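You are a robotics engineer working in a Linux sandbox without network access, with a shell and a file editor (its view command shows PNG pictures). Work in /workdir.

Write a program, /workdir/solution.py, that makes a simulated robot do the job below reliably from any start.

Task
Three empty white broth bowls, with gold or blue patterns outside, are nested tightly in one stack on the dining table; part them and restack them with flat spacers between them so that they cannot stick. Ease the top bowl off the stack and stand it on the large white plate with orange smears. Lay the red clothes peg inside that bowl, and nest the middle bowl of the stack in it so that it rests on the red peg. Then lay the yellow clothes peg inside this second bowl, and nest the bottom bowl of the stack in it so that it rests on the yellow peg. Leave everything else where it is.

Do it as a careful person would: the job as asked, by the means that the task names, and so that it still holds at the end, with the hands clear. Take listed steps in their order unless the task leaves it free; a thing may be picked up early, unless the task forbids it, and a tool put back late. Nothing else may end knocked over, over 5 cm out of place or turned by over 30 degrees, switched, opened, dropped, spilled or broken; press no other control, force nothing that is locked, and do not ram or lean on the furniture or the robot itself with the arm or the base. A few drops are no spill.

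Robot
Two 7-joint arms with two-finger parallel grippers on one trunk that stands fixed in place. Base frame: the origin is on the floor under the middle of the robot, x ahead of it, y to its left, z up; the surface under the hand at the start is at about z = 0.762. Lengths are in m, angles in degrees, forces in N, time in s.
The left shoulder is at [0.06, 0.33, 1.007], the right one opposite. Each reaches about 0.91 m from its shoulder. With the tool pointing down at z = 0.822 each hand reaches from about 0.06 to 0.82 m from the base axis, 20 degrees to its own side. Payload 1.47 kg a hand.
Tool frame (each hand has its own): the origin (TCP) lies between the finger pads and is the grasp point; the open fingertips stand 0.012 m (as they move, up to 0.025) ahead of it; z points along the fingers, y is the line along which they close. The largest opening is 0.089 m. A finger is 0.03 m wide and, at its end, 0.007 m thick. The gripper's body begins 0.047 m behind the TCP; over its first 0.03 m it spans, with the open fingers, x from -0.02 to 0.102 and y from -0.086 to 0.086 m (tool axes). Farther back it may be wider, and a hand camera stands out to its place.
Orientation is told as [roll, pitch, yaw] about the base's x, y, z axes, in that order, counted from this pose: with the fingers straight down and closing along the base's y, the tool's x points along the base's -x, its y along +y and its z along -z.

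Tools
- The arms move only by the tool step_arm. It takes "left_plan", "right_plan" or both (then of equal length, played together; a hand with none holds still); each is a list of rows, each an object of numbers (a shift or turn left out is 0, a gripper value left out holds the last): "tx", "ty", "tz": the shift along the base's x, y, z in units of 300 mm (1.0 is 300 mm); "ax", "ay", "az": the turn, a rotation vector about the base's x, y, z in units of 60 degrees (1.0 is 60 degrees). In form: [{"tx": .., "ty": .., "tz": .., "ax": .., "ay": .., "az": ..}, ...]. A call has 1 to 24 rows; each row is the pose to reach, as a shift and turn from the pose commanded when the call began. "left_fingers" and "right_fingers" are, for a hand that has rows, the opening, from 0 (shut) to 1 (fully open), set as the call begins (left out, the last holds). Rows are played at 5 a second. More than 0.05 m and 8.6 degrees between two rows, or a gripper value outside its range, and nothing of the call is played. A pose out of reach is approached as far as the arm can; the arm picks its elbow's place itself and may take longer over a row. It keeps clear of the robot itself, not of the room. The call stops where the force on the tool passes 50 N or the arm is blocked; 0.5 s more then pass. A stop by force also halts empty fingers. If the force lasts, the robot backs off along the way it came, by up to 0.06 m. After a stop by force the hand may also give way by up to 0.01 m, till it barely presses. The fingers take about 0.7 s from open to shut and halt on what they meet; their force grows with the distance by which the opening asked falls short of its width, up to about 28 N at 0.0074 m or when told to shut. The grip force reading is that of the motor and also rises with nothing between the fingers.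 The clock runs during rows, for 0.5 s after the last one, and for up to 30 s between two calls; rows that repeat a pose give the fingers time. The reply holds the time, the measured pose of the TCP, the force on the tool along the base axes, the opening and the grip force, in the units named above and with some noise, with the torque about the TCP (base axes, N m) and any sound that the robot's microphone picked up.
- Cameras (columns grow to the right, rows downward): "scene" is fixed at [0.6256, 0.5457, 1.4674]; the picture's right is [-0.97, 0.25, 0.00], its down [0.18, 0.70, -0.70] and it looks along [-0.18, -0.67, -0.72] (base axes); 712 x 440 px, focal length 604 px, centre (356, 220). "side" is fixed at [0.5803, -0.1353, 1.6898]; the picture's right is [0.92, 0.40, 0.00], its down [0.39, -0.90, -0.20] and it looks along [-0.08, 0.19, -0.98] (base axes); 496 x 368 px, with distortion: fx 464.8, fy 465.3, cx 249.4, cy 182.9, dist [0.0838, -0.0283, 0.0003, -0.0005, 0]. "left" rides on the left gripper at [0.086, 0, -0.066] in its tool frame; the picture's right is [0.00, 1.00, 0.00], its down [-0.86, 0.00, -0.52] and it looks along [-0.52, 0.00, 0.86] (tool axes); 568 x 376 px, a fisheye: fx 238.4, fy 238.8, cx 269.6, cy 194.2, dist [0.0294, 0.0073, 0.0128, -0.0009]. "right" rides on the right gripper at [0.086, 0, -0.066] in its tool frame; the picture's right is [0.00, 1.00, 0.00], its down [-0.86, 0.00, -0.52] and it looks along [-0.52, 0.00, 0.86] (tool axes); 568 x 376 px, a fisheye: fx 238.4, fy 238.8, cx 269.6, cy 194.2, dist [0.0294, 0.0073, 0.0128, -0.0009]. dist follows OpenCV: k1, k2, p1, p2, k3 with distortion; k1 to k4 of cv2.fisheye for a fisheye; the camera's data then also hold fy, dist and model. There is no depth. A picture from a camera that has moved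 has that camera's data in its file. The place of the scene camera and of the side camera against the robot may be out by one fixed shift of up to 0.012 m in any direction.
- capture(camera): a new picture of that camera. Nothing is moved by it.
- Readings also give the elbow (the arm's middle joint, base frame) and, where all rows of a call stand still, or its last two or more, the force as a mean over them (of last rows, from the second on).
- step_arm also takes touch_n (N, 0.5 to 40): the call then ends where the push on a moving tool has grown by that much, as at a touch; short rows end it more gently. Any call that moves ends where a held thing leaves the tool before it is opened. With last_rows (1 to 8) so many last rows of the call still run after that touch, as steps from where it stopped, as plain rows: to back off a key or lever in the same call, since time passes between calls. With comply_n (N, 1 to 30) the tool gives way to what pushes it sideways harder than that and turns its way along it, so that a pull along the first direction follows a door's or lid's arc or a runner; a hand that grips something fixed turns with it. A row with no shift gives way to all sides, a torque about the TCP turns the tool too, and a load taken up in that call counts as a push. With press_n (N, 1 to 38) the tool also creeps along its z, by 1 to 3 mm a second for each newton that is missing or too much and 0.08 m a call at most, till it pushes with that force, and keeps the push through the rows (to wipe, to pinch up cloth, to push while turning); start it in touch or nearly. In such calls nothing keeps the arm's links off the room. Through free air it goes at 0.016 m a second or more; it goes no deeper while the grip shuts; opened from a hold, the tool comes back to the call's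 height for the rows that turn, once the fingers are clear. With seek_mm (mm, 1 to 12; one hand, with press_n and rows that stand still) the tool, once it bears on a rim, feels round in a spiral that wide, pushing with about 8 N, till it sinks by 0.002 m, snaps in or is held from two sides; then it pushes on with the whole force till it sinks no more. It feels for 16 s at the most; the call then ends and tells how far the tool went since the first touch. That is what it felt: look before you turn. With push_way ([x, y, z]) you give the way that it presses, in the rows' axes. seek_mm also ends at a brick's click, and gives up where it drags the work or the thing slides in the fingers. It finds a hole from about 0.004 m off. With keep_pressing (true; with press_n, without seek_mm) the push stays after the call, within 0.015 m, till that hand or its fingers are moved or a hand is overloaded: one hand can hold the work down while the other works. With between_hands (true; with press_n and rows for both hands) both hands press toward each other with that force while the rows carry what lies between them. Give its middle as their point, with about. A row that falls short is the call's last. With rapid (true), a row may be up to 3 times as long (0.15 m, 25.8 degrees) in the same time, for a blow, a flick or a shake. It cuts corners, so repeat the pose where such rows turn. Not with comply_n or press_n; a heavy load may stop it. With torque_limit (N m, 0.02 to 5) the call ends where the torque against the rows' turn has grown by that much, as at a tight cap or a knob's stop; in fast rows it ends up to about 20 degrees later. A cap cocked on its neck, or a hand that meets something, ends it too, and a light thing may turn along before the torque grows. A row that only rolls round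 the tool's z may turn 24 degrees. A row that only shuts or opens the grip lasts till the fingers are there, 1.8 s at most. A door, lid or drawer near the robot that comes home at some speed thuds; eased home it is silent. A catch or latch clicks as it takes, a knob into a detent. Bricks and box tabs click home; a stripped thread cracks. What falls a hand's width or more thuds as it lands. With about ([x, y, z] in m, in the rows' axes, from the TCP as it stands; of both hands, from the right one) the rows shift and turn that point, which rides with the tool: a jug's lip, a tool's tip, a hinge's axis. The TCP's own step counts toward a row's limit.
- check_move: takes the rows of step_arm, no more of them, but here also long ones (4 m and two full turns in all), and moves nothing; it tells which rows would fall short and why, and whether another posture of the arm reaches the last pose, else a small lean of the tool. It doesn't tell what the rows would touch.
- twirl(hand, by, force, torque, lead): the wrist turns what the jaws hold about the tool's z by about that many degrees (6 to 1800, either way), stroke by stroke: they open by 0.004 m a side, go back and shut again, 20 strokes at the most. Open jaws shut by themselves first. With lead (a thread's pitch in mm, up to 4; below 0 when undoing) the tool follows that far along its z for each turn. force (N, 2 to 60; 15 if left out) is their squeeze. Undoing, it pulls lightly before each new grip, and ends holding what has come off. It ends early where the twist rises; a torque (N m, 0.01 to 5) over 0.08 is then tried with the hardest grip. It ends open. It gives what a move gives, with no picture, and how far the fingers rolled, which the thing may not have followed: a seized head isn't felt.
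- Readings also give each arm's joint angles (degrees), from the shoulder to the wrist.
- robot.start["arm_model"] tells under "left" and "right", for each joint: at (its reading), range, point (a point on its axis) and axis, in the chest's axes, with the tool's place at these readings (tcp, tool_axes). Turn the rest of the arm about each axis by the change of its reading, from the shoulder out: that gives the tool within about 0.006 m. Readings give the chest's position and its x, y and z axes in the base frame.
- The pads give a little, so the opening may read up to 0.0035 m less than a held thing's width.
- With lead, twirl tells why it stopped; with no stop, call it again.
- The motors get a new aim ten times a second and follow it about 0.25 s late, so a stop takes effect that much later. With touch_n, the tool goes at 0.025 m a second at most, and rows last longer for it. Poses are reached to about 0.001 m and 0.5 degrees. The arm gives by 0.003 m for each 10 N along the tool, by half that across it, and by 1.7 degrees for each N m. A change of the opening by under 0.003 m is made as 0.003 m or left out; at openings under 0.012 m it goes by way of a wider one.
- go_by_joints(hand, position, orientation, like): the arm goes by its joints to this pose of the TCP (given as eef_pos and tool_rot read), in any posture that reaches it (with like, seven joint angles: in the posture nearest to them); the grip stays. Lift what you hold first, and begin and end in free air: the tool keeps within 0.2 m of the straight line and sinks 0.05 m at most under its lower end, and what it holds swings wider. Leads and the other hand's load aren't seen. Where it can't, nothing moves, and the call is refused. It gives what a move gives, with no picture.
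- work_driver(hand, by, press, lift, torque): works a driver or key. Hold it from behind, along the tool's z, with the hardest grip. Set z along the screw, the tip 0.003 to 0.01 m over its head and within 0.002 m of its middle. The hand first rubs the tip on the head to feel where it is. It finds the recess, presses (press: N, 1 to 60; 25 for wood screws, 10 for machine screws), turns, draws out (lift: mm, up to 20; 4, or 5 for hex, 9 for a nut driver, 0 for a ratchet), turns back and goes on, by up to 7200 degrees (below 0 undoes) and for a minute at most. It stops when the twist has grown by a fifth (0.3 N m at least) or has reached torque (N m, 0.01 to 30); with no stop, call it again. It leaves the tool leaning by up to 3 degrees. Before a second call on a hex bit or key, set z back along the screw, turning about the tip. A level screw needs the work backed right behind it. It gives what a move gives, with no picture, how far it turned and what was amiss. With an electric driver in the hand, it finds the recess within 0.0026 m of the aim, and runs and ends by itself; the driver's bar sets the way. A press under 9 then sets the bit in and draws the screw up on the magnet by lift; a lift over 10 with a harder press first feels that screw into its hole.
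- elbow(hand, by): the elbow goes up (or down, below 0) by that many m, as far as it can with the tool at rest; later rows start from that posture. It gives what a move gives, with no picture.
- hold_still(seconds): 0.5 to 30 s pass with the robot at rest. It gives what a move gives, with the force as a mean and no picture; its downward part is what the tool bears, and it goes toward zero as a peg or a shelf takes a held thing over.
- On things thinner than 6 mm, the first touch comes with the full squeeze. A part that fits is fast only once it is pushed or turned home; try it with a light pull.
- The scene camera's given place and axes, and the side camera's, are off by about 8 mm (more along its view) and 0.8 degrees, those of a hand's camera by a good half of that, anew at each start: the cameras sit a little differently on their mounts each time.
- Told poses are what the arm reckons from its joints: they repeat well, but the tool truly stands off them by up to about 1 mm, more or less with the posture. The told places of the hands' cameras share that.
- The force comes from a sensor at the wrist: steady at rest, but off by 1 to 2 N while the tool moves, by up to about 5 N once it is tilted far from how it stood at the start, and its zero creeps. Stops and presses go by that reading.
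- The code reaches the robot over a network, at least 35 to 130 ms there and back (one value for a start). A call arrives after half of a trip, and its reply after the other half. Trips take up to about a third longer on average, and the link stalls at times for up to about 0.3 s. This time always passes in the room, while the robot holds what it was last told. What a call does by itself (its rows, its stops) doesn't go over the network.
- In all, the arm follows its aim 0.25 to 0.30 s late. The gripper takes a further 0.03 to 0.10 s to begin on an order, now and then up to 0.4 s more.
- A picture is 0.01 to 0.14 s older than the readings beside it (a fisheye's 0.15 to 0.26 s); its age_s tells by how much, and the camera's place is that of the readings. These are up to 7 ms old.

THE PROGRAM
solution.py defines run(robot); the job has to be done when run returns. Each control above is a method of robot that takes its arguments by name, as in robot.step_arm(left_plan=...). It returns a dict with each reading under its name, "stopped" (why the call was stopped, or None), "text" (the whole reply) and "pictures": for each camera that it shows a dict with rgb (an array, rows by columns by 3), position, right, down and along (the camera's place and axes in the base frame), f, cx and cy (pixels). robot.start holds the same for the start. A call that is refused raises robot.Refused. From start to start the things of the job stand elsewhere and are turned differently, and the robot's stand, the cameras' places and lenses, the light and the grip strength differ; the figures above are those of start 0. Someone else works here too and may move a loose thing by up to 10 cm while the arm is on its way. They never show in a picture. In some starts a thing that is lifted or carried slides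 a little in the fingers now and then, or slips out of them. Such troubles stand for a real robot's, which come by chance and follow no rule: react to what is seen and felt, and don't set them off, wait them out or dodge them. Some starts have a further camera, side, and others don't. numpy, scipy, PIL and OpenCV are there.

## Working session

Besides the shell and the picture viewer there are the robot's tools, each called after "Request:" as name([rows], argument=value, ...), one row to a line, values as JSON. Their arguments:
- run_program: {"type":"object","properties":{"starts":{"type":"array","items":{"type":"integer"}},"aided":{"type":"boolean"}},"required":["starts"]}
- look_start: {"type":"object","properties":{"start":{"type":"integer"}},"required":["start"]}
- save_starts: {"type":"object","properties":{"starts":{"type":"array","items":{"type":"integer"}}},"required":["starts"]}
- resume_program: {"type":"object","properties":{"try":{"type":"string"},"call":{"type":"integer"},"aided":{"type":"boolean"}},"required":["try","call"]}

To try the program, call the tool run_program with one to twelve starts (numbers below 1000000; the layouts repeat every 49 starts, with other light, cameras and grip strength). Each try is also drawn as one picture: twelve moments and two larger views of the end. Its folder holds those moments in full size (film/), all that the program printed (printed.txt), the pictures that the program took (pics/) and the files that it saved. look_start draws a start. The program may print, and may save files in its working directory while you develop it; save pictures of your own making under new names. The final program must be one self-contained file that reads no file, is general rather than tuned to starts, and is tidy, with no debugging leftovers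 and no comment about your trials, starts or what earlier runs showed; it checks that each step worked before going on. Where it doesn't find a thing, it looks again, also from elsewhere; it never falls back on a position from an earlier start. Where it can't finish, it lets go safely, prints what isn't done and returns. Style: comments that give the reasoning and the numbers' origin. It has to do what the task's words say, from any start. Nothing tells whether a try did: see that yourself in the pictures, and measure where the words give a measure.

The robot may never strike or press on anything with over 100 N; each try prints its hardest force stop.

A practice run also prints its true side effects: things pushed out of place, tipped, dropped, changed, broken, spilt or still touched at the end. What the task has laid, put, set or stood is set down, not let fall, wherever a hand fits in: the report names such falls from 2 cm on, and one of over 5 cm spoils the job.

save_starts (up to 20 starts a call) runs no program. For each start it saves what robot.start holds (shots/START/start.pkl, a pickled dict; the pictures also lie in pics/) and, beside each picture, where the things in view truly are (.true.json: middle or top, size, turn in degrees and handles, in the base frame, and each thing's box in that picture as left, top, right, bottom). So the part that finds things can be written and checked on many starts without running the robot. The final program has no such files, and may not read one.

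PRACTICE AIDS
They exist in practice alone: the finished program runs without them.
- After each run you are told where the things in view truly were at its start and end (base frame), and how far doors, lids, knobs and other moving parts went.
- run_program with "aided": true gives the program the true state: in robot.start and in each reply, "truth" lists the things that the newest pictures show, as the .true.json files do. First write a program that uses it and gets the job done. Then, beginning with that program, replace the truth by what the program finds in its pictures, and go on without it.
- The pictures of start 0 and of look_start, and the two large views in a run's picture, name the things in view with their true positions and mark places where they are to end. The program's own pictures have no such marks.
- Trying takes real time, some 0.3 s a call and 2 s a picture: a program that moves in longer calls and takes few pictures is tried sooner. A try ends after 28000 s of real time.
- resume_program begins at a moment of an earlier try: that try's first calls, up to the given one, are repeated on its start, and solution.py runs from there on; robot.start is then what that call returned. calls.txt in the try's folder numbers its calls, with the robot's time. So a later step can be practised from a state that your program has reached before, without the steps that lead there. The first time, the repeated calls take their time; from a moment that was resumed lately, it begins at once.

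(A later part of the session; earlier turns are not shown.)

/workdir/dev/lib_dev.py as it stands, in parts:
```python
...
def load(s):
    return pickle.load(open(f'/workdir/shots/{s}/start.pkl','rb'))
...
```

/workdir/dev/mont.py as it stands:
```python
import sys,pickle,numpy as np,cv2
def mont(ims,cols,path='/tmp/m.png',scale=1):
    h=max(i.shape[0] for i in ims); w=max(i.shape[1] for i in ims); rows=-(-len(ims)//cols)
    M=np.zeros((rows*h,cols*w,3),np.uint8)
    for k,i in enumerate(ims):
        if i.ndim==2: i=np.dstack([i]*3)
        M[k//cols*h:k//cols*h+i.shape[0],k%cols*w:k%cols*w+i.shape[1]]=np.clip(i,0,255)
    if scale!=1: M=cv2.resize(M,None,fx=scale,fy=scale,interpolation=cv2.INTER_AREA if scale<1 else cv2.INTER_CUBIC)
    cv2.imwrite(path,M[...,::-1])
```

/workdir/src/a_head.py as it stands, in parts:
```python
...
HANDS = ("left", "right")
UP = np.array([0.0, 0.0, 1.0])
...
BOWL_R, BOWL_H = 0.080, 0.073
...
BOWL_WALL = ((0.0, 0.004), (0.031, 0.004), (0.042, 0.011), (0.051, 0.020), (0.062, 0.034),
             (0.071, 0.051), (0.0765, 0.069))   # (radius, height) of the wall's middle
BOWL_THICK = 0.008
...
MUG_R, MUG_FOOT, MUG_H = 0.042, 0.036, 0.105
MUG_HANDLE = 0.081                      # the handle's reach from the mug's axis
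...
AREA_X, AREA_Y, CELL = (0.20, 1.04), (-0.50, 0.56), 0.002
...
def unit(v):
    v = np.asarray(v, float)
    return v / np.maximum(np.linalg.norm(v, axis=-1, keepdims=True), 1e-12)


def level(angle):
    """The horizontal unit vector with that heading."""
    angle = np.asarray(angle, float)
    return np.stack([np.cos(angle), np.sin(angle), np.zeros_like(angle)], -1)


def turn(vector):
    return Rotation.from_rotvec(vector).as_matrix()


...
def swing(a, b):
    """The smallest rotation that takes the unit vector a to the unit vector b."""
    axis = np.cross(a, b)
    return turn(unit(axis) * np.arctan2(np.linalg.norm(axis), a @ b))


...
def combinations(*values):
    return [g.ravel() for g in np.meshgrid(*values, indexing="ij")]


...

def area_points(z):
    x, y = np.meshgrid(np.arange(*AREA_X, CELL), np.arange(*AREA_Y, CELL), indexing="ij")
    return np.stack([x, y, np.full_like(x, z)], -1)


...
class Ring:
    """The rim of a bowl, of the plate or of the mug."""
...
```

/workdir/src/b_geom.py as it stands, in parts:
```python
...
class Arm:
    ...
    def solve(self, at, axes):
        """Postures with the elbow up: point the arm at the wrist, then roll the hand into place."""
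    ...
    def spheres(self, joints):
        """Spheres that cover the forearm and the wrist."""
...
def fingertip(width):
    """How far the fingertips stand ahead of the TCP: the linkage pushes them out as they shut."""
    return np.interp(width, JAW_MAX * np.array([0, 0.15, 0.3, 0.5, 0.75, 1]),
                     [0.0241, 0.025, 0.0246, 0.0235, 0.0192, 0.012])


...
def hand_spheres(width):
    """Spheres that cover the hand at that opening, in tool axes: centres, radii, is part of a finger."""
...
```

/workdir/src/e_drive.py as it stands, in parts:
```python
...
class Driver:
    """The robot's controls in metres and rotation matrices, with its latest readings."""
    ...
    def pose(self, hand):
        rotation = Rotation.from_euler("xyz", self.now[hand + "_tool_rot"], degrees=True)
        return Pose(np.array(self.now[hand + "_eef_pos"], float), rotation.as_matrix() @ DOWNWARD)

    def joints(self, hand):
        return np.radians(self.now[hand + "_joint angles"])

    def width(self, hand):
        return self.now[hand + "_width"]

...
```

View /tmp/m.png

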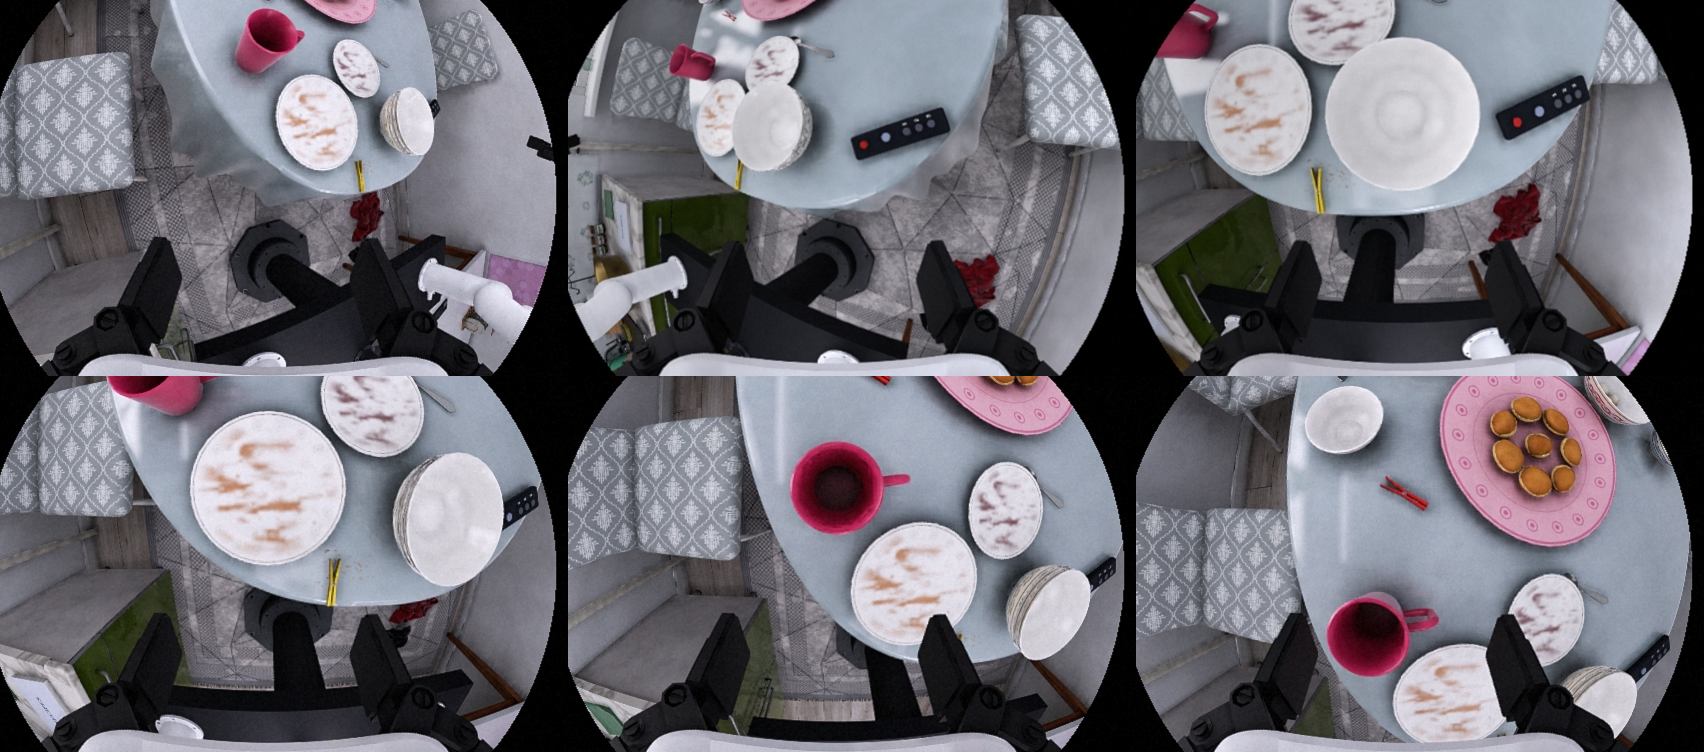

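```bash
cd /workdir && cat > src/c_vision.py <<'E'


# ---------------------------------------------------------------- pictures

FIELD = np.radians(64)                  # the fisheye's image circle ends a little beyond this
COVERED = 255

# Colour measures are ratios, so that shadows and the exposure drop out; the offsets tame the grain.
COLOURS = {
    "white": lambda r, g, b: np.log((g + b) / 2 + 20),
    "red": lambda r, g, b: np.log((r + 15) / (g + 15)),
    "yellow": lambda r, g, b: np.log((np.minimum(r, g) + 15) / (b + 15)),
}


def sample(image, pixels, order=1):
    return map_coordinates(image, [pixels[..., 1], pixels[..., 0]], order=order, mode="nearest")


@dataclass
class Camera:
    """A lens at a place; the columns of `axes` are the picture's right, down and viewing direction."""
    lens: dict
    at: np.ndarray
    axes: np.ndarray

    def corrected(self, error):
        """The camera shifted and turned in its own axes."""
        return Camera(self.lens, self.at + self.axes @ error[:3], self.axes @ turn(error[3:]))

    def project(self, points):
        """Pixels of the points, by OpenCV's lens models; far outside the picture if out of view."""
        x, y, z = np.moveaxis((points - self.at) @ self.axes, -1, 0)
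        lens, radius = self.lens, np.maximum(np.hypot(x, y), 1e-9)
        angle, k = np.arctan2(radius, z), lens.get("dist", np.zeros(5))
        if lens.get("model") == "fisheye":
            spread = angle * np.polyval([k[3], k[2], k[1], k[0], 1], angle ** 2)
        else:
            spread = np.tan(np.minimum(angle, FIELD))
            spread = spread * np.polyval([k[4], k[1], k[0], 1], np.minimum(spread ** 2, 1))
        scale = np.where(angle < np.radians(88), spread, 5) / radius
        return np.stack([lens["cx"] + lens["f"] * x * scale, lens["cy"] + lens.get("fy", lens["f"]) * y * scale], -1)

    def normals(self, points, along, outward):
        """Pixels of points on an edge that runs `along`, and the edge's outward normals in the picture."""
        pixels = self.project(points)
        normal = unit((self.project(points + 1e-4 * unit(along)) - pixels)[:, ::-1] * [1, -1])
        return pixels, normal * np.sign(np.sum((self.project(points + 1e-4 * outward) - pixels) * normal, 1))[:, None]


def find_edges(image, pixels, normals, reach):
    """The sharpest fall of the image within `reach` pixels along each normal: its place and its size."""
    offsets = np.arange(-reach - 1, reach + 1.01, 0.25)
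    profile = sample(image, pixels[:, None] + offsets[:, None] * normals[:, None])
    falls, offsets = profile[:, :-8] - profile[:, 8:], offsets[4:-4]
    best = np.argmax(falls * (1 - 0.3 * (offsets / reach) ** 2), 1)
    rows = np.arange(len(best))
    inner = np.clip(best, 2, len(offsets) - 3)
    before, middle, after = falls[rows, inner - 2], falls[rows, inner], falls[rows, inner + 2]
    shift = 0.25 * (after - before) / np.maximum(2 * middle - before - after, 1e-9)
    return pixels + (offsets[inner] + np.clip(shift, -0.5, 0.5))[:, None] * normals, np.where(best == inner, middle, 0)


def mount_error(camera, pictures, width):
    """How a hand camera truly sits, from the outline of the open fingers, which are black and at a known
    place. The camera is in tool axes. Averaging pictures from several poses evens out the background."""
    half, thick, tip, inner = 0.0147, 0.0076, fingertip(width) - 0.0013, width / 2
    edges = (((half, inner + 0.002, tip), (half, inner + thick - 0.002, tip), 3, (0, 0, 1)),
             ((half - 0.004, inner, tip), (0.004 - half, inner, tip), 9, (0, -1, 0.5)),
             ((-half, inner, tip - 0.005), (-half, inner, tip - 0.034), 12, (0, -1, 0)),
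             ((half, inner + thick, tip - 0.003), (half, inner + thick, tip - 0.014), 6, (0, 1, 0)))
    outline = np.array([(point, np.subtract(end, begin), outward) for begin, end, count, outward in edges
                        for point in np.linspace(begin, end, count)])
    points, along, outward = np.concatenate([outline, outline * [1, -1, 1]]).transpose(1, 0, 2)
    dark = -np.mean(pictures, (0, 3))

    # A search over shifts, most of which lie along the view, then a fit of all six errors.
    across = np.arange(-0.014, 0.0141, 0.001)
    shifts = np.stack(combinations(across, across, np.arange(-0.024, 0.0241, 0.0015)), 1)
    pixels = camera.project(points - (shifts @ camera.axes.T)[:, None])
    normals, blurred = camera.normals(points, along, outward)[1], gaussian_filter(np.log(20 - dark), 1.2)
    steps = sample(blurred, pixels + 2 * normals) - sample(blurred, pixels - 2 * normals)
    error = np.r_[shifts[np.clip(steps, -1, 0.6).mean(1).argmax()], 0, 0, 0]
    for reach in (4, 2.5):
        pixels, normals = camera.corrected(error).normals(points, along, outward)
        found, size = find_edges(gaussian_filter(dark, 0.6), pixels, normals, reach)

        def misfit(trial):
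            off = np.sum((camera.corrected(trial).project(points) - found) * normals, 1)
            return np.r_[off[size > 8] / 0.4, trial[:3] / 0.006, trial[3:] / 0.006]

        error = least_squares(misfit, error, loss="soft_l1", x_scale=0.005).x
    return error


class View:
    """A picture with its camera, and a map of its parts that the robot or tall things cover."""

    def __init__(self, rgb, camera, spheres):
        self.camera = camera
        self.rgb = cv2.GaussianBlur(rgb.astype(np.float32), (0, 0), 0.7)
        self.colours = {name: measure(*np.moveaxis(self.rgb, -1, 0)) for name, measure in COLOURS.items()}
        around = level(np.linspace(0, 2 * np.pi, 48, endpoint=False))
        self.robot = np.full(rgb.shape[:2], COVERED, np.uint8)
        self.paint(self.robot, camera.at + (np.sin(FIELD) * around + np.cos(FIELD) * UP) @ camera.axes.T, 0)
        self.robot[:2] = self.robot[-2:] = self.robot[:, :2] = self.robot[:, -2:] = COVERED
        for centre, radius in zip(*spheres):
            ray = centre - camera.at
            if ray @ camera.axes[:, 2] > radius + 0.004:
                self.paint(self.robot, centre + 1.1 * radius * around[::4] @ swing(UP, unit(ray)).T, COVERED)
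        self.labels = self.robot

    def paint(self, image, points, label, margin=0):
        outline = cv2.convexHull(np.rint(self.camera.project(points)).astype(np.int32))
        cv2.fillConvexPoly(image, outline, label)
        if margin:
            cv2.polylines(image, [outline], True, label, 2 * margin)

    def cover(self, mug, handle, bowls):
        """Mark what the mug and the bowls hide. The opening of bowl number n is labelled n + 1."""
        labels, angles = np.zeros_like(self.robot), np.linspace(0, 2 * np.pi, 36, endpoint=False)
        for rim in sorted([*bowls, *[mug] * bool(mug)], key=lambda ring: -np.linalg.norm(ring.centre - self.camera.at)):
            out = rim.outward(angles)
            if rim is mug:
                self.paint(labels, np.vstack([rim.centre + MUG_R * out, rim.centre + MUG_FOOT * out - MUG_H * UP]),
                           COVERED, 2)
                self.paint(labels, np.vstack([rim.centre + reach * level(handle) - depth * UP + 0.008 * out
                                              for reach, depth in ((MUG_R, 0.008), (MUG_HANDLE - 0.008, 0.012),
                                                                   (MUG_HANDLE - 0.008, 0.06), (MUG_R, 0.085))]),
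                           COVERED, 2)
            else:
                self.paint(labels, np.vstack([rim.centre + (r + BOWL_THICK / 2) * out + (h - BOWL_H) * rim.axis
                                              for r, h in BOWL_WALL]), COVERED, 2)
                self.paint(labels, rim.centre + (BOWL_R - BOWL_THICK) * out,
                           1 + [rim is other for other in bowls].index(True))
        self.labels = np.maximum(labels, self.robot)

    def look(self, image, points, label=0):
        """The image's values at the points, and whether each of them is in sight."""
        pixels = self.camera.project(points)
        return sample(image, pixels), sample(self.labels, pixels, 0) == label

    def detail(self, points):
        """A weight for how near and how squarely the points of a level surface are seen."""
        ray = self.camera.at - points
        return (0.3 * ray[..., 2] / np.sum(ray ** 2, -1)) ** 4


# ---------------------------------------------------------------- finding rims

# The edge that shows: its radius and depth under the top, its colour measure, the fall across it that counts in full.
Kind = namedtuple("Kind", "radius depth colour fall")
BOWL = Kind(0.0797, 0.0015, "white", 0.10)
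PLATE = Kind(0.0995, 0.0015, "white", 0.10)
MUG = Kind(0.0418, 0.0015, "red", 0.5)


def ring_candidates(views, kind, heights, count):
    """The places where most of a level circle of that size lies on an edge in all views."""
    step, angles = 2 * CELL, np.linspace(0, 2 * np.pi, 40, endpoint=False)
    margin = int(kind.radius / step) + 3
    scores = []
    for height in heights:
        points = area_points(height - kind.depth, step, margin * step)
        rows, columns = np.subtract(points.shape[:2], 2 * margin)
        support, seen = np.zeros((2, rows, columns))
        for view in views:
            values, visible = view.look(view.colours[kind.colour], points)
            slope = np.gradient(values)
            weight = visible * view.detail(points) ** 0.25
            for cos, sin, _ in level(angles):
                i, j = margin + np.rint(kind.radius / step * np.array([cos, sin])).astype(int)
                part = np.s_[i:i + rows, j:j + columns]
                fall = -(slope[0][part] * cos + slope[1][part] * sin)
                aslant = np.abs(slope[1][part] * cos - slope[0][part] * sin)
                support += weight[part] * np.clip((fall - aslant) / kind.fall * 2, 0, 1)
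                seen += weight[part]
        scores.append(support / (seen + 0.5 * len(angles)))
    scores, found = np.array(scores), []
    for _ in range(count):
        k, i, j = np.unravel_index(scores.argmax(), scores.shape)
        found.append(Ring(np.array([AREA_X[0] + i * step, AREA_Y[0] + j * step, heights[k]])))
        scores[:, max(i - 6, 0):i + 7, max(j - 6, 0):j + 7] = 0
    return found


def fit_ring(views, kind, guess, reaches=(5, 3, 2), rise=0.02, tilt=0.2):
    """Fit a rim to the edges near a guess. `rise` and `tilt` say how far it is free to leave the
    guess in those ways. Gives the rim, the share of its visible part that lies on an edge, and the
    largest share of it that one view sees."""
    angles = np.linspace(0, 2 * np.pi, 90, endpoint=False)
    spread = np.array([0.05, 0.05, rise, tilt, tilt])

    def ring_at(change):
        return Ring(guess.centre + change[:3], turn([*change[3:], 0]) @ guess.axis)

    def circle(ring):
        return ring.centre - kind.depth * ring.axis + kind.radius * ring.outward(angles)

    change = np.zeros(5)
    for reach in (*reaches, 1.5):
        ring, edges = ring_at(change), []
        out = ring.outward(angles)
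        for view in views:
            pixels, normals = view.camera.normals(circle(ring), np.cross(ring.axis, out), out)
            found, size = find_edges(view.colours[kind.colour], pixels, normals, reach)
            visible = sample(view.labels, pixels, 0) == 0
            edges.append((view.camera, found, normals, visible * np.clip(size / kind.fall, 0, 1), visible))

        def misfit(trial):
            points = circle(ring_at(trial))
            return np.concatenate([np.sum((camera.project(points) - found) * normals, 1) * weight / 0.5
                                   for camera, found, normals, weight, _ in edges] + [trial / spread])

        change = least_squares(misfit, change, loss="cauchy", x_scale=np.minimum(spread, 0.01), max_nfev=12).x
    ring, support, seen = ring_at(change), 0, 1e-9
    for view, (camera, found, normals, weight, visible) in zip(views, edges):
        off = np.abs(np.sum((camera.project(circle(ring)) - found) * normals, 1))
        detail = view.detail(ring.centre) ** 0.25
        support += detail * np.sum(np.minimum(2 * weight, 1) * (off < 1))
        seen += detail * visible.sum()
    return ring, support / seen, max(edge[-1].mean() for edge in edges)
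E
python - <<'E'
import re
s=open('/workdir/src/a_head.py').read()
s=s.replace('''def area_points(z):
    x, y = np.meshgrid(np.arange(*AREA_X, CELL), np.arange(*AREA_Y, CELL), indexing="ij")
''','''def area_points(z, step=CELL, margin=0.0):
    x, y = np.meshgrid(*(np.arange(low - margin, high + margin, step) for low, high in (AREA_X, AREA_Y)), indexing="ij")
''')
open('/workdir/src/a_head.py','w').write(s)
E
cat > dev/vis.py <<'E'
import sys,pickle,time,glob; sys.path.insert(0,'/workdir/dev')
from mont import mont
exec(''.join(open(f).read() for f in sorted(glob.glob('/workdir/src/[a-e]_*.py'))))
np.set_printoptions(precision=2,suppress=True,linewidth=200)
class Fake:
    def __init__(s,start): s.start=start
def cam_of(p): return Camera(p,np.array(p['position'],float),Rotation.from_matrix(np.array([p['right'],p['down'],p['along']]).T).as_matrix())
def robot_spheres(d):
    C,R=[],[]
    for h in HANDS:
        P=d.pose(h); c,r,_=hand_spheres(round(d.width(h),3)); C.append(P.at+c@P.axes.T); R.append(r)
        c,r=d.arms[h].spheres(d.joints(h)[None]); C.append(c[0]); R.append(r)
    return np.vstack(C),np.concatenate(R)
def load_views(path,calib=True):
    D=pickle.load(open(path,'rb')); d=Driver(Fake(D['start'])); err={}
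    for h in HANDS:
        V=[v for v in D['views'] if v['hand']==h]; d.now=V[0]['now']; P=d.pose(h); c=cam_of(V[0]['pic'])
        err[h]=mount_error(Camera(c.lens,P.axes.T@(c.at-P.at),P.axes.T@c.axes),[v['pic']['rgb'] for v in V],d.width(h)) if calib else np.zeros(6)
    views=[]
    for v in D['views']:
        d.now=v['now']; w=View(v['pic']['rgb'],cam_of(v['pic']).corrected(err[v['hand']]),robot_spheres(d)); w.tag=v['tag']; w.hand=v['hand']; w.truth=v['now'].get('truth'); views.append(w)
    return views,err,D
def tr(D,name):
    return [t for t in D['views'][-1]['now']['truth'] if t['name']==name]
E
python - <<'E'
import sys; sys.path.insert(0,'dev')
from vis import *
for p in sorted(glob.glob('runs/012_*/views.pkl')):
    t=time.time(); V,err,D=load_views(p); t1=time.time()-t
    S=np.array([*tr(D,'broth bowl')[0]['centre'][:2],0.857]); P=np.array([*tr(D,'plate')[0]['centre'][:2],0.781]); a=np.radians(tr(D,'plate')[0]['yaw']+90); M=P*[1,1,0]+turn(a*UP)@[0.1396,0.1212,0.867]
    line=p[9:16]
    for kind,H,T in ((BOWL,np.arange(0.835,0.89,0.0055),S),(PLATE,[0.781],P),(MUG,[0.867],M)):
        t=time.time(); c=ring_candidates(V,kind,H,3); t2=time.time()-t
        F=[fit_ring(V,kind,g) for g in c]; r,sup,vis=F[0]
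        line+=f' | {1000*(r.centre-T)} t{np.degrees(r.tilt):.1f} s{sup:.2f} ({max(f[1] for f in F[1:]):.2f})'
    print(line,f'{t1:.1f}s',flush=True)
mont([np.where(v.labels[...,None]>0,v.rgb*0.6+[0,0,100],v.rgb) for v in V[-3:]],3)
E
```

```text
start1/ | [1.79 0.37 2.77] t1.2 s0.71 (0.45) | [ 1.51 -0.54  0.2 ] t0.8 s0.90 (0.34) | [ 1.28 -2.72  3.07] t3.8 s0.76 (0.22) 1.6s
start2/ | [-0.35 -0.02 -0.33] t0.9 s0.88 (0.46) | [ 1.22  0.91 -1.64] t0.9 s0.89 (0.43) | [ 1.42 -2.44  2.94] t4.0 s0.78 (0.13) 1.6s
start22 | [-0.26  0.47  0.91] t0.4 s0.93 (0.42) | [-0.36  0.16 -0.71] t0.1 s0.97 (0.36) | [-2.79 -2.15  3.99] t4.5 s0.87 (0.20) 1.5s
start25 | [0.39 0.45 2.45] t1.1 s0.79 (0.45) | [-0.07 -0.44 -0.51] t1.2 s0.92 (0.41) | [ 0.08 -2.4   1.42] t3.7 s0.82 (0.27) 1.6s
start27 | [0.35 0.36 0.8 ] t1.4 s0.85 (0.47) | [ 0.95  0.48 -1.1 ] t1.5 s0.86 (0.31) | [ 1.06 -1.92  0.73] t3.3 s0.67 (0.28) 1.6s
start3/ | [-0.19  1.05  0.03] t0.8 s0.90 (0.44) | [ 0.75  1.14 -1.1 ] t0.8 s0.92 (0.49) | [ 0.55 -1.94  0.97] t2.0 s0.74 (0.16) 1.7s
start32 | [1.38 0.59 0.85] t0.9 s0.60 (0.51) | [ 2.21  0.83 -0.4 ] t1.0 s0.81 (0.38) | [ 2.08 -2.08  3.34] t3.2 s0.77 (0.25) 1.5s
start38 | [-2.05  0.24  1.72] t1.0 s0.57 (0.45) | [-0.94 -0.09 -0.16] t1.1 s0.80 (0.35) | [ 0.05 -3.47  2.95] t3.9 s0.75 (0.26) 1.7s
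start39 | [-2.02  0.81  0.48] t0.9 s0.88 (0.44) | [-1.57  0.08 -1.35] t0.9 s0.94 (0.35) | [-0.66 -3.6   0.66] t4.7 s0.74 (0.17) 1.5s
start4/ | [0.43 0.98 1.65] t0.6 s0.88 (0.47) | [ 0.99  0.13 -0.32] t0.5 s0.91 (0.38) | [ 1.18 -2.86  3.39] t3.8 s0.78 (0.22) 1.5s
start46 | [0.47 0.54 2.59] t1.0 s0.74 (0.45) | [ 1.31 -0.15  0.48] t0.7 s0.92 (0.35) | [ 1.56 -3.72  4.39] t4.6 s0.74 (0.17) 1.6s
start5/ | [0.88 0.94 1.37] t0.7 s0.88 (0.45) | [ 1.58  0.63 -0.3 ] t0.5 s0.91 (0.34) | [ 1.51 -2.13  3.86] t4.2 s0.82 (0.19) 1.5s
```

View /tmp/m.png

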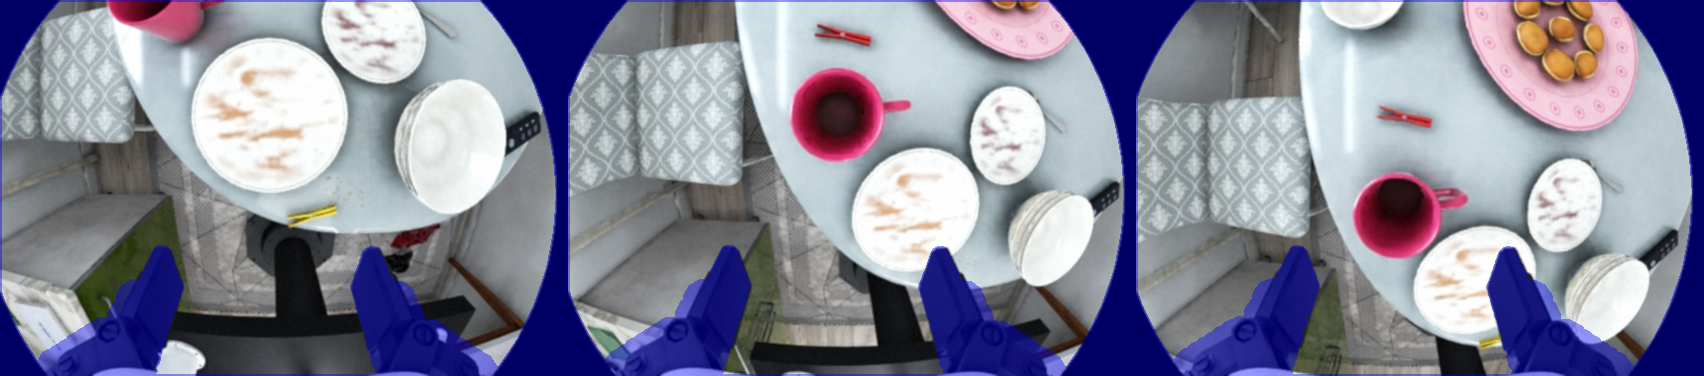

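```bash
cd /workdir && python - <<'E'
s=open('src/c_vision.py').read()
old=s[s.index("def fit_ring("):]
new='''def rim_points(kind, ring):
    return ring.centre - kind.depth * ring.axis + kind.radius * ring.outward(RIM_ANGLES)


class RimEdges:
    """The edge points that one view shows near a rim."""

    def __init__(self, view, kind, ring, reach):
        out = ring.outward(RIM_ANGLES)
        pixels, self.normals = view.camera.normals(rim_points(kind, ring), np.cross(ring.axis, out), out)
        self.found, size = find_edges(view.colours[kind.colour], pixels, self.normals, reach)
        self.visible = sample(view.labels, pixels, 0) == 0
        self.weight = self.visible * np.clip(size / kind.fall, 0, 1)
        self.view = view

    def offsets(self, points, camera=None):
        return np.sum(((camera or self.view.camera).project(points) - self.found) * self.normals, 1)

    def misfit(self, points, camera=None):
        """Offsets in units of half a pixel, which is how well an edge is found."""
        return self.offsets(points, camera) * self.weight / 0.5


def fit_ring(views, kind, guess, reaches=(5, 3, 2), rise=0.02, tilt=0.2):
    """Fit a rim to the edges near a guess. `rise` and `tilt` say how far it is free to leave the
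    guess in those ways. Gives the rim, the share of its visible part that lies on an edge, and the
    largest share of it that one view sees."""
    spread, change = np.array([0.05, 0.05, rise, tilt, tilt]), np.zeros(5)

    def ring_at(trial):
        return Ring(guess.centre + trial[:3], turn([*trial[3:], 0]) @ guess.axis)

    def misfit(trial):
        points = rim_points(kind, ring_at(trial))
        return np.concatenate([edge.misfit(points) for edge in edges] + [trial / spread])

    for reach in (*reaches, 1.5):
        edges = [RimEdges(view, kind, ring_at(change), reach) for view in views]
        change = least_squares(misfit, change, loss="cauchy", x_scale=np.minimum(spread, 0.01), max_nfev=12).x
    ring, support, seen = ring_at(change), 0, 1e-9
    for edge in edges:
        detail = edge.view.detail(ring.centre) ** 0.25
        support += detail * np.sum(np.minimum(2 * edge.weight, 1) * (np.abs(edge.offsets(rim_points(kind, ring))) < 1))
        seen += detail * edge.visible.sum()
    return ring, support / seen, max(edge.visible.mean() for edge in edges)
'''
s=s.replace(old,new)
s=s.replace('''MUG = Kind(0.0418, 0.0015, "red", 0.5)
''','''MUG = Kind(0.0418, 0.0015, "red", 0.5)
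RIM_ANGLES = np.linspace(0, 2 * np.pi, 90, endpoint=False)
''')
s=s.replace('''        error = least_squares(misfit, error, loss="soft_l1", x_scale=0.005).x
    return error
''','''        fit = least_squares(misfit, error, loss="soft_l1", x_scale=0.005)
        error = fit.x
    return error, np.linalg.qr(fit.jac, "r")
''')
open('src/c_vision.py','w').write(s)
s=open('dev/vis.py').read()
s=s.replace("corrected(err[v['hand']])","corrected(err[v['hand']][0])").replace("w.tag=v['tag'];","w.tag=v['tag']; w.raw=cam_of(v['pic']);")
open('dev/vis.py','w').write(s)
E
cat > dev/ba.py <<'E'
import sys; sys.path.insert(0,'dev')
from vis import *
res=[]
for p in sorted(glob.glob('runs/012_*/views.pkl')):
    V,err,D=load_views(p)
    S=np.array([*tr(D,'broth bowl')[0]['centre'][:2],0.857]); P=np.array([*tr(D,'plate')[0]['centre'][:2],0.781]); a=np.radians(tr(D,'plate')[0]['yaw']+90); Q=turn(a*UP); M=P*[1,1,0]+Q@[0.1396,0.1212,0.867]
    x=np.r_[err['left'][0],err['right'][0],np.zeros(8)]
    def model(x):
        g=x[12:]
        return [(BOWL._replace(radius=BOWL.radius+g[0],depth=BOWL.depth+g[1]),Ring(S)),(PLATE._replace(radius=PLATE.radius+g[2],depth=PLATE.depth+g[3]),Ring(P)),(MUG._replace(radius=MUG.radius+g[4],depth=MUG.depth+g[5]),Ring(M+Q@[g[6],g[7],0]))]
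    def cams(x): return [v.raw.corrected(x[:6] if v.hand=='left' else x[6:12]) for v in V]
    for reach in (4,3,2,1.5):
        for v,c in zip(V,cams(x)): v.camera=c
        E=[[RimEdges(v,k,r,reach) for v in V] for k,r in model(x)]
        def f(x):
            C=cams(x)
            return np.concatenate([e.misfit(rim_points(k,r),c) for (k,r),EE in zip(model(x),E) for e,c in zip(EE,C)]+[err['left'][1]@(x[:6]-err['left'][0]),err['right'][1]@(x[6:12]-err['right'][0]),x[12:]/0.005])
        x=least_squares(f,x,loss='cauchy',x_scale=0.003,max_nfev=15).x
    dl=x[:6]-err['left'][0]; dr=x[6:12]-err['right'][0]
    print(p[9:16],1000*x[12:],'|',1000*dl,1000*dr,'prior',np.linalg.norm(err['left'][1]@dl).round(1),np.linalg.norm(err['right'][1]@dr).round(1),flush=True); res.append(np.r_[x[12:],dl,dr])
print(1000*np.mean(res,0)); print(1000*np.std(res,0))
E
python dev/ba.py
```

```text
start1/ [ 0.72  0.04  0.66  2.17  0.79  0.19  0.14 -2.12] | [ 2.21 -0.21  0.17 -2.54 -9.91  2.35] [ -1.3   -1.75  -2.53 -10.2    7.52   0.9 ] prior 31.9 27.7
start2/ [ 0.8  -0.68  0.67  2.11  0.43 -0.32 -0.11 -1.87] | [-0.49 -0.36  0.13 -3.53  2.95 -2.35] [-1.4   0.03 -2.29  0.73  4.2  -1.89] prior 1.6 30.2
start22 [ 0.4   0.03  0.7   2.28  0.98  1.34  1.31 -1.61] | [-0.01 -1.05  0.09 -0.98  0.21  0.39] [-0.35 -0.68  0.01 -0.93  2.77 -0.26] prior 17.5 10.0
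start25 [ 0.68 -0.05  0.74  2.29  0.59  0.08 -0.02 -1.89] | [ 1.77  0.41 -0.21  4.1  -7.68  1.27] [ 0.16  0.02 -1.04 -3.63  1.3   1.45] prior 25.3 16.9
start27 [ 0.93  0.54  0.86  2.81  0.13 -0.13 -0.31 -2.71] | [ 1.42 -0.16  0.08 -2.   -4.66 -2.06] [-0.03 -0.43 -1.7  -2.8  -0.51  0.99] prior 33.3 18.3
start3/ [ 0.84 -0.2   0.73  2.15  0.33 -0.59  0.16 -2.27] | [ 0.59 -0.1   0.03 -0.77  1.06 -1.06] [-0.7   1.   -1.32  3.76  5.75 -1.24] prior 23.5 18.6
start32 [ 0.95 -0.33  0.82  2.09  0.31 -0.95 -0.03 -2.46] | [ 0.83 -0.14  0.24 -5.1  -2.45  0.33] [-0.66 -0.07 -2.44  0.64  8.81 -1.01] prior 16.3 29.8
start38 [ 0.82 -0.4   0.68  1.83  0.69 -0.21 -0.08 -2.55] | [-0.26  0.56  0.42  5.43 -0.02 -4.64] [-0.19 -1.23 -1.61 -9.27  2.59 -0.53] prior 8.7 20.0
start39 [ 0.67 -1.22  0.61  0.47 -1.17 -3.18  1.9  -1.35] | [ 0.5   0.54 -2.25  5.25 -1.58 -2.14] [ 0.76  1.12 -2.26  9.11  0.41 -1.92] prior 29.1 29.2
start4/ [ 0.67 -0.64  0.68  2.12  0.72  0.09  0.05 -1.77] | [-0.86 -0.14  0.48 -0.84  1.66 -2.23] [-0.24 -0.89 -1.45 -7.46  5.23 -1.33] prior 18.2 23.0
start46 [ 1.03 -0.81  0.82  2.05  0.43 -0.01 -0.22 -2.14] | [-0.71 -0.35  1.17 -3.03 -0.49 -1.24] [-0.91 -1.23 -3.23 -6.91  6.96  2.54] prior 24.3 39.0
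start5/ [ 0.86  0.2   0.78  2.71  0.65  0.69 -0.23 -2.01] | [ 0.3  -0.33  0.95 -3.24 -0.65 -1.75] [-0.47 -0.71 -0.39 -6.07  4.83 -0.92] prior 14.3 7.7
[ 0.78 -0.29  0.73  2.09  0.41 -0.25  0.21 -2.06  0.44 -0.11  0.11 -0.6  -1.8  -1.1  -0.44 -0.4  -1.69 -2.75  4.16 -0.27]
[0.16 0.47 0.07 0.55 0.53 1.04 0.65 0.38 0.94 0.43 0.81 3.42 3.67 1.82 0.58 0.84 0.89 5.47 2.79 1.36]
```

```bash
cd /workdir && python - <<'E'
s=open('src/c_vision.py').read()
s=s[:s.index("def rim_points(")]
s=s.replace('''BOWL = Kind(0.0797, 0.0015, "white", 0.10)
PLATE = Kind(0.0995, 0.0015, "white", 0.10)
MUG = Kind(0.0418, 0.0015, "red", 0.5)
RIM_ANGLES = np.linspace(0, 2 * np.pi, 90, endpoint=False)
''','''BOWL = Kind(0.0805, 0.0012, "white", 0.10)
PLATE = Kind(0.1002, 0.0036, "white", 0.10)
MUG = Kind(0.0422, 0.0013, "red", 0.5)
''')
s=s.replace('''        fit = least_squares(misfit, error, loss="soft_l1", x_scale=0.005)
        error = fit.x
    return error, np.linalg.qr(fit.jac, "r")
''','''        error = least_squares(misfit, error, loss="soft_l1", x_scale=0.005).x
    return error
''')
s+='''def fit_ring(views, kind, guess, reaches=(5, 3, 2), rise=0.02, tilt=0.2):
    """Fit a rim to the edges near a guess; `rise` and `tilt` say how free it is in those ways.
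    Gives the rim, the share of its visible part that lies on an edge, and how much of it is in sight."""
    angles = np.linspace(0, 2 * np.pi, 90, endpoint=False)

    # The unknowns are the rim's shift and tilt, and a shift of each picture: the arm's own errors
    # move a whole picture by a few tenths of a pixel, which must not count against the fit.
    shifts = np.full(2 * len(views), 0.3)
    spread, change = np.r_[0.05, 0.05, rise, tilt, tilt, shifts], np.zeros(5 + len(shifts))

    def ring_at(trial):
        return Ring(guess.centre + trial[:3], turn([*trial[3:5], 0]) @ guess.axis)

    def circle(ring):
        return ring.centre - kind.depth * ring.axis + kind.radius * ring.outward(angles)

    for reach in (*reaches, 1.5):
        ring = ring_at(change)
        out, points = ring.outward(angles), circle(ring)
        nudged = np.array([circle(ring_at(change[:5] + 1e-4 * step)) for step in np.eye(5)])
        slopes = np.zeros((len(views), len(angles), len(change)))
        offsets, weights, visible = np.zeros((3, len(views), len(angles)))
        for n, view in enumerate(views):
            pixels, normals = view.camera.normals(points, np.cross(ring.axis, out), out)
            slopes[n, :, :5] = np.sum((view.camera.project(nudged) - pixels) * normals, -1).T / 1e-4
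            slopes[n, :, 5 + 2 * n:7 + 2 * n] = normals
            pixels += change[5 + 2 * n:7 + 2 * n]
            found, size = find_edges(view.colours[kind.colour], pixels, normals, reach)
            offsets[n], visible[n] = np.sum((pixels - found) * normals, 1), sample(view.labels, pixels, 0) == 0
            weights[n] = visible[n] * np.clip(size / kind.fall, 0, 1)
        step, flat = np.zeros_like(change), slopes.reshape(-1, len(change))
        for scale in np.geomspace(reach / 2, 0.5, 5):       # reweighted least squares, ever less tolerant
            trust = (weights ** 2 / (1 + ((offsets + slopes @ step) / scale) ** 2)).ravel() / 0.5 ** 2
            step = -np.linalg.solve(flat.T * trust @ flat + np.diag(spread ** -2.0),
                                    flat.T @ (trust * offsets.ravel()) + change / spread ** 2)
        change += step
    detail = np.array([view.detail(ring.centre) for view in views]) ** 0.25
    on_edge = np.minimum(2 * weights, 1) * (np.abs(offsets + slopes @ step) < 1)
    return ring_at(change), detail @ on_edge.sum(1) / max(detail @ visible.sum(1), 1e-9), visible.mean(1).max()
'''
open('src/c_vision.py','w').write(s)
s=open('dev/vis.py').read()
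s=s.replace("corrected(err[v['hand']][0])","corrected(err[v['hand']])")
s+='''
def truths(D):
    S=np.array([*tr(D,'broth bowl')[0]['centre'][:2],0.857]); P=np.array([*tr(D,'plate')[0]['centre'][:2],0.781]); a=np.radians(tr(D,'plate')[0]['yaw']+90); M=P*[1,1,0]+turn(a*UP)@[0.1398,0.1191,0.867]
    return S,P,M,a
'''
open('dev/vis.py','w').write(s)
E
python - <<'E'
import sys; sys.path.insert(0,'dev')
from vis import *
for p in sorted(glob.glob('runs/012_*/views.pkl')):
    V,err,D=load_views(p); S,P,M,a=truths(D)
    line=p[9:16]; t=time.time()
    for kind,H,T in ((BOWL,np.arange(0.835,0.89,0.0055),S),(PLATE,[0.781],P),(MUG,[0.867],M)):
        c=ring_candidates(V,kind,H,4)
        o={} if kind is BOWL else dict(rise=0.001,tilt=0.003)
        F=[fit_ring(V,kind,g,**o) for g in c]; r,sup,vis=F[0]
        line+=f' | {1000*(r.centre-T)} t{np.degrees(r.tilt):.1f} s{sup:.2f} ({max(f[1] for f in F[1:]):.2f})'
    print(line,f'{time.time()-t:.1f}s',flush=True)
E
```

```text
start1/ | [ 1.6  -0.65  0.91] t0.8 s0.73 (0.48) | [ 1.11 -0.4   0.48] t0.3 s0.94 (0.32) | [0.96 0.36 2.17] t0.2 s0.78 (0.17) 3.9s
start2/ | [-0.73 -0.5  -1.67] t0.4 s0.91 (0.45) | [ 0.58  0.36 -0.55] t0.1 s0.96 (0.33) | [0.5  0.06 0.49] t0.2 s0.81 (0.12) 3.4s
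start22 | [-1.05  0.27 -0.97] t0.2 s0.94 (0.42) | [-0.33  0.26 -0.06] t0.2 s0.98 (0.37) | [-0.49  0.39  1.49] t0.1 s0.90 (0.19) 4.4s
start25 | [ 0.28 -0.62 -0.35] t0.8 s0.90 (0.47) | [-0.3  -0.26  0.05] t0.4 s0.95 (0.32) | [-0.03 -0.03  1.65] t0.1 s0.77 (0.23) 4.4s
start27 | [ 0.01 -0.44 -1.15] t1.0 s0.88 (0.47) | [ 0.54 -0.01 -0.2 ] t0.4 s0.94 (0.28) | [ 0.11 -0.49 -0.83] t0.0 s0.72 (0.23) 4.5s
start3/ | [-0.6   0.54 -1.35] t0.4 s0.92 (0.42) | [ 0.22  0.99 -0.05] t0.1 s0.95 (0.39) | [0.24 0.42 0.03] t0.2 s0.81 (0.16) 3.8s
start32 | [ 0.16  0.36 -1.02] t0.6 s0.91 (0.49) | [1.29 0.74 0.47] t0.3 s0.95 (0.41) | [1.12 0.25 0.99] t0.1 s0.77 (0.17) 3.9s
start38 | [-1.01 -0.14 -0.17] t0.4 s0.90 (0.46) | [-0.53 -0.23  0.5 ] t0.2 s0.95 (0.29) | [-0.81 -1.72  1.71] t0.1 s0.75 (0.23) 3.5s
start39 | [-2.46 -0.27 -1.59] t0.6 s0.91 (0.45) | [-2.    0.01 -0.77] t0.4 s0.95 (0.36) | [-1.26 -1.55  0.98] t0.2 s0.73 (0.17) 3.5s
start4/ | [-0.04  0.07 -0.46] t0.1 s0.93 (0.46) | [0.65 0.09 0.32] t0.1 s0.94 (0.33) | [ 0.26 -0.48  1.69] t0.1 s0.80 (0.19) 3.5s
start46 | [ 0.02 -0.25  0.03] t0.6 s0.87 (0.46) | [ 0.84 -0.1   1.36] t0.4 s0.95 (0.33) | [ 0.56 -0.84  1.28] t0.1 s0.73 (0.15) 4.2s
start5/ | [ 0.64  0.24 -0.15] t0.4 s0.91 (0.46) | [1.18 0.27 0.42] t0.1 s0.95 (0.32) | [ 0.51 -0.11  1.38] t0.2 s0.74 (0.20) 3.7s
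```

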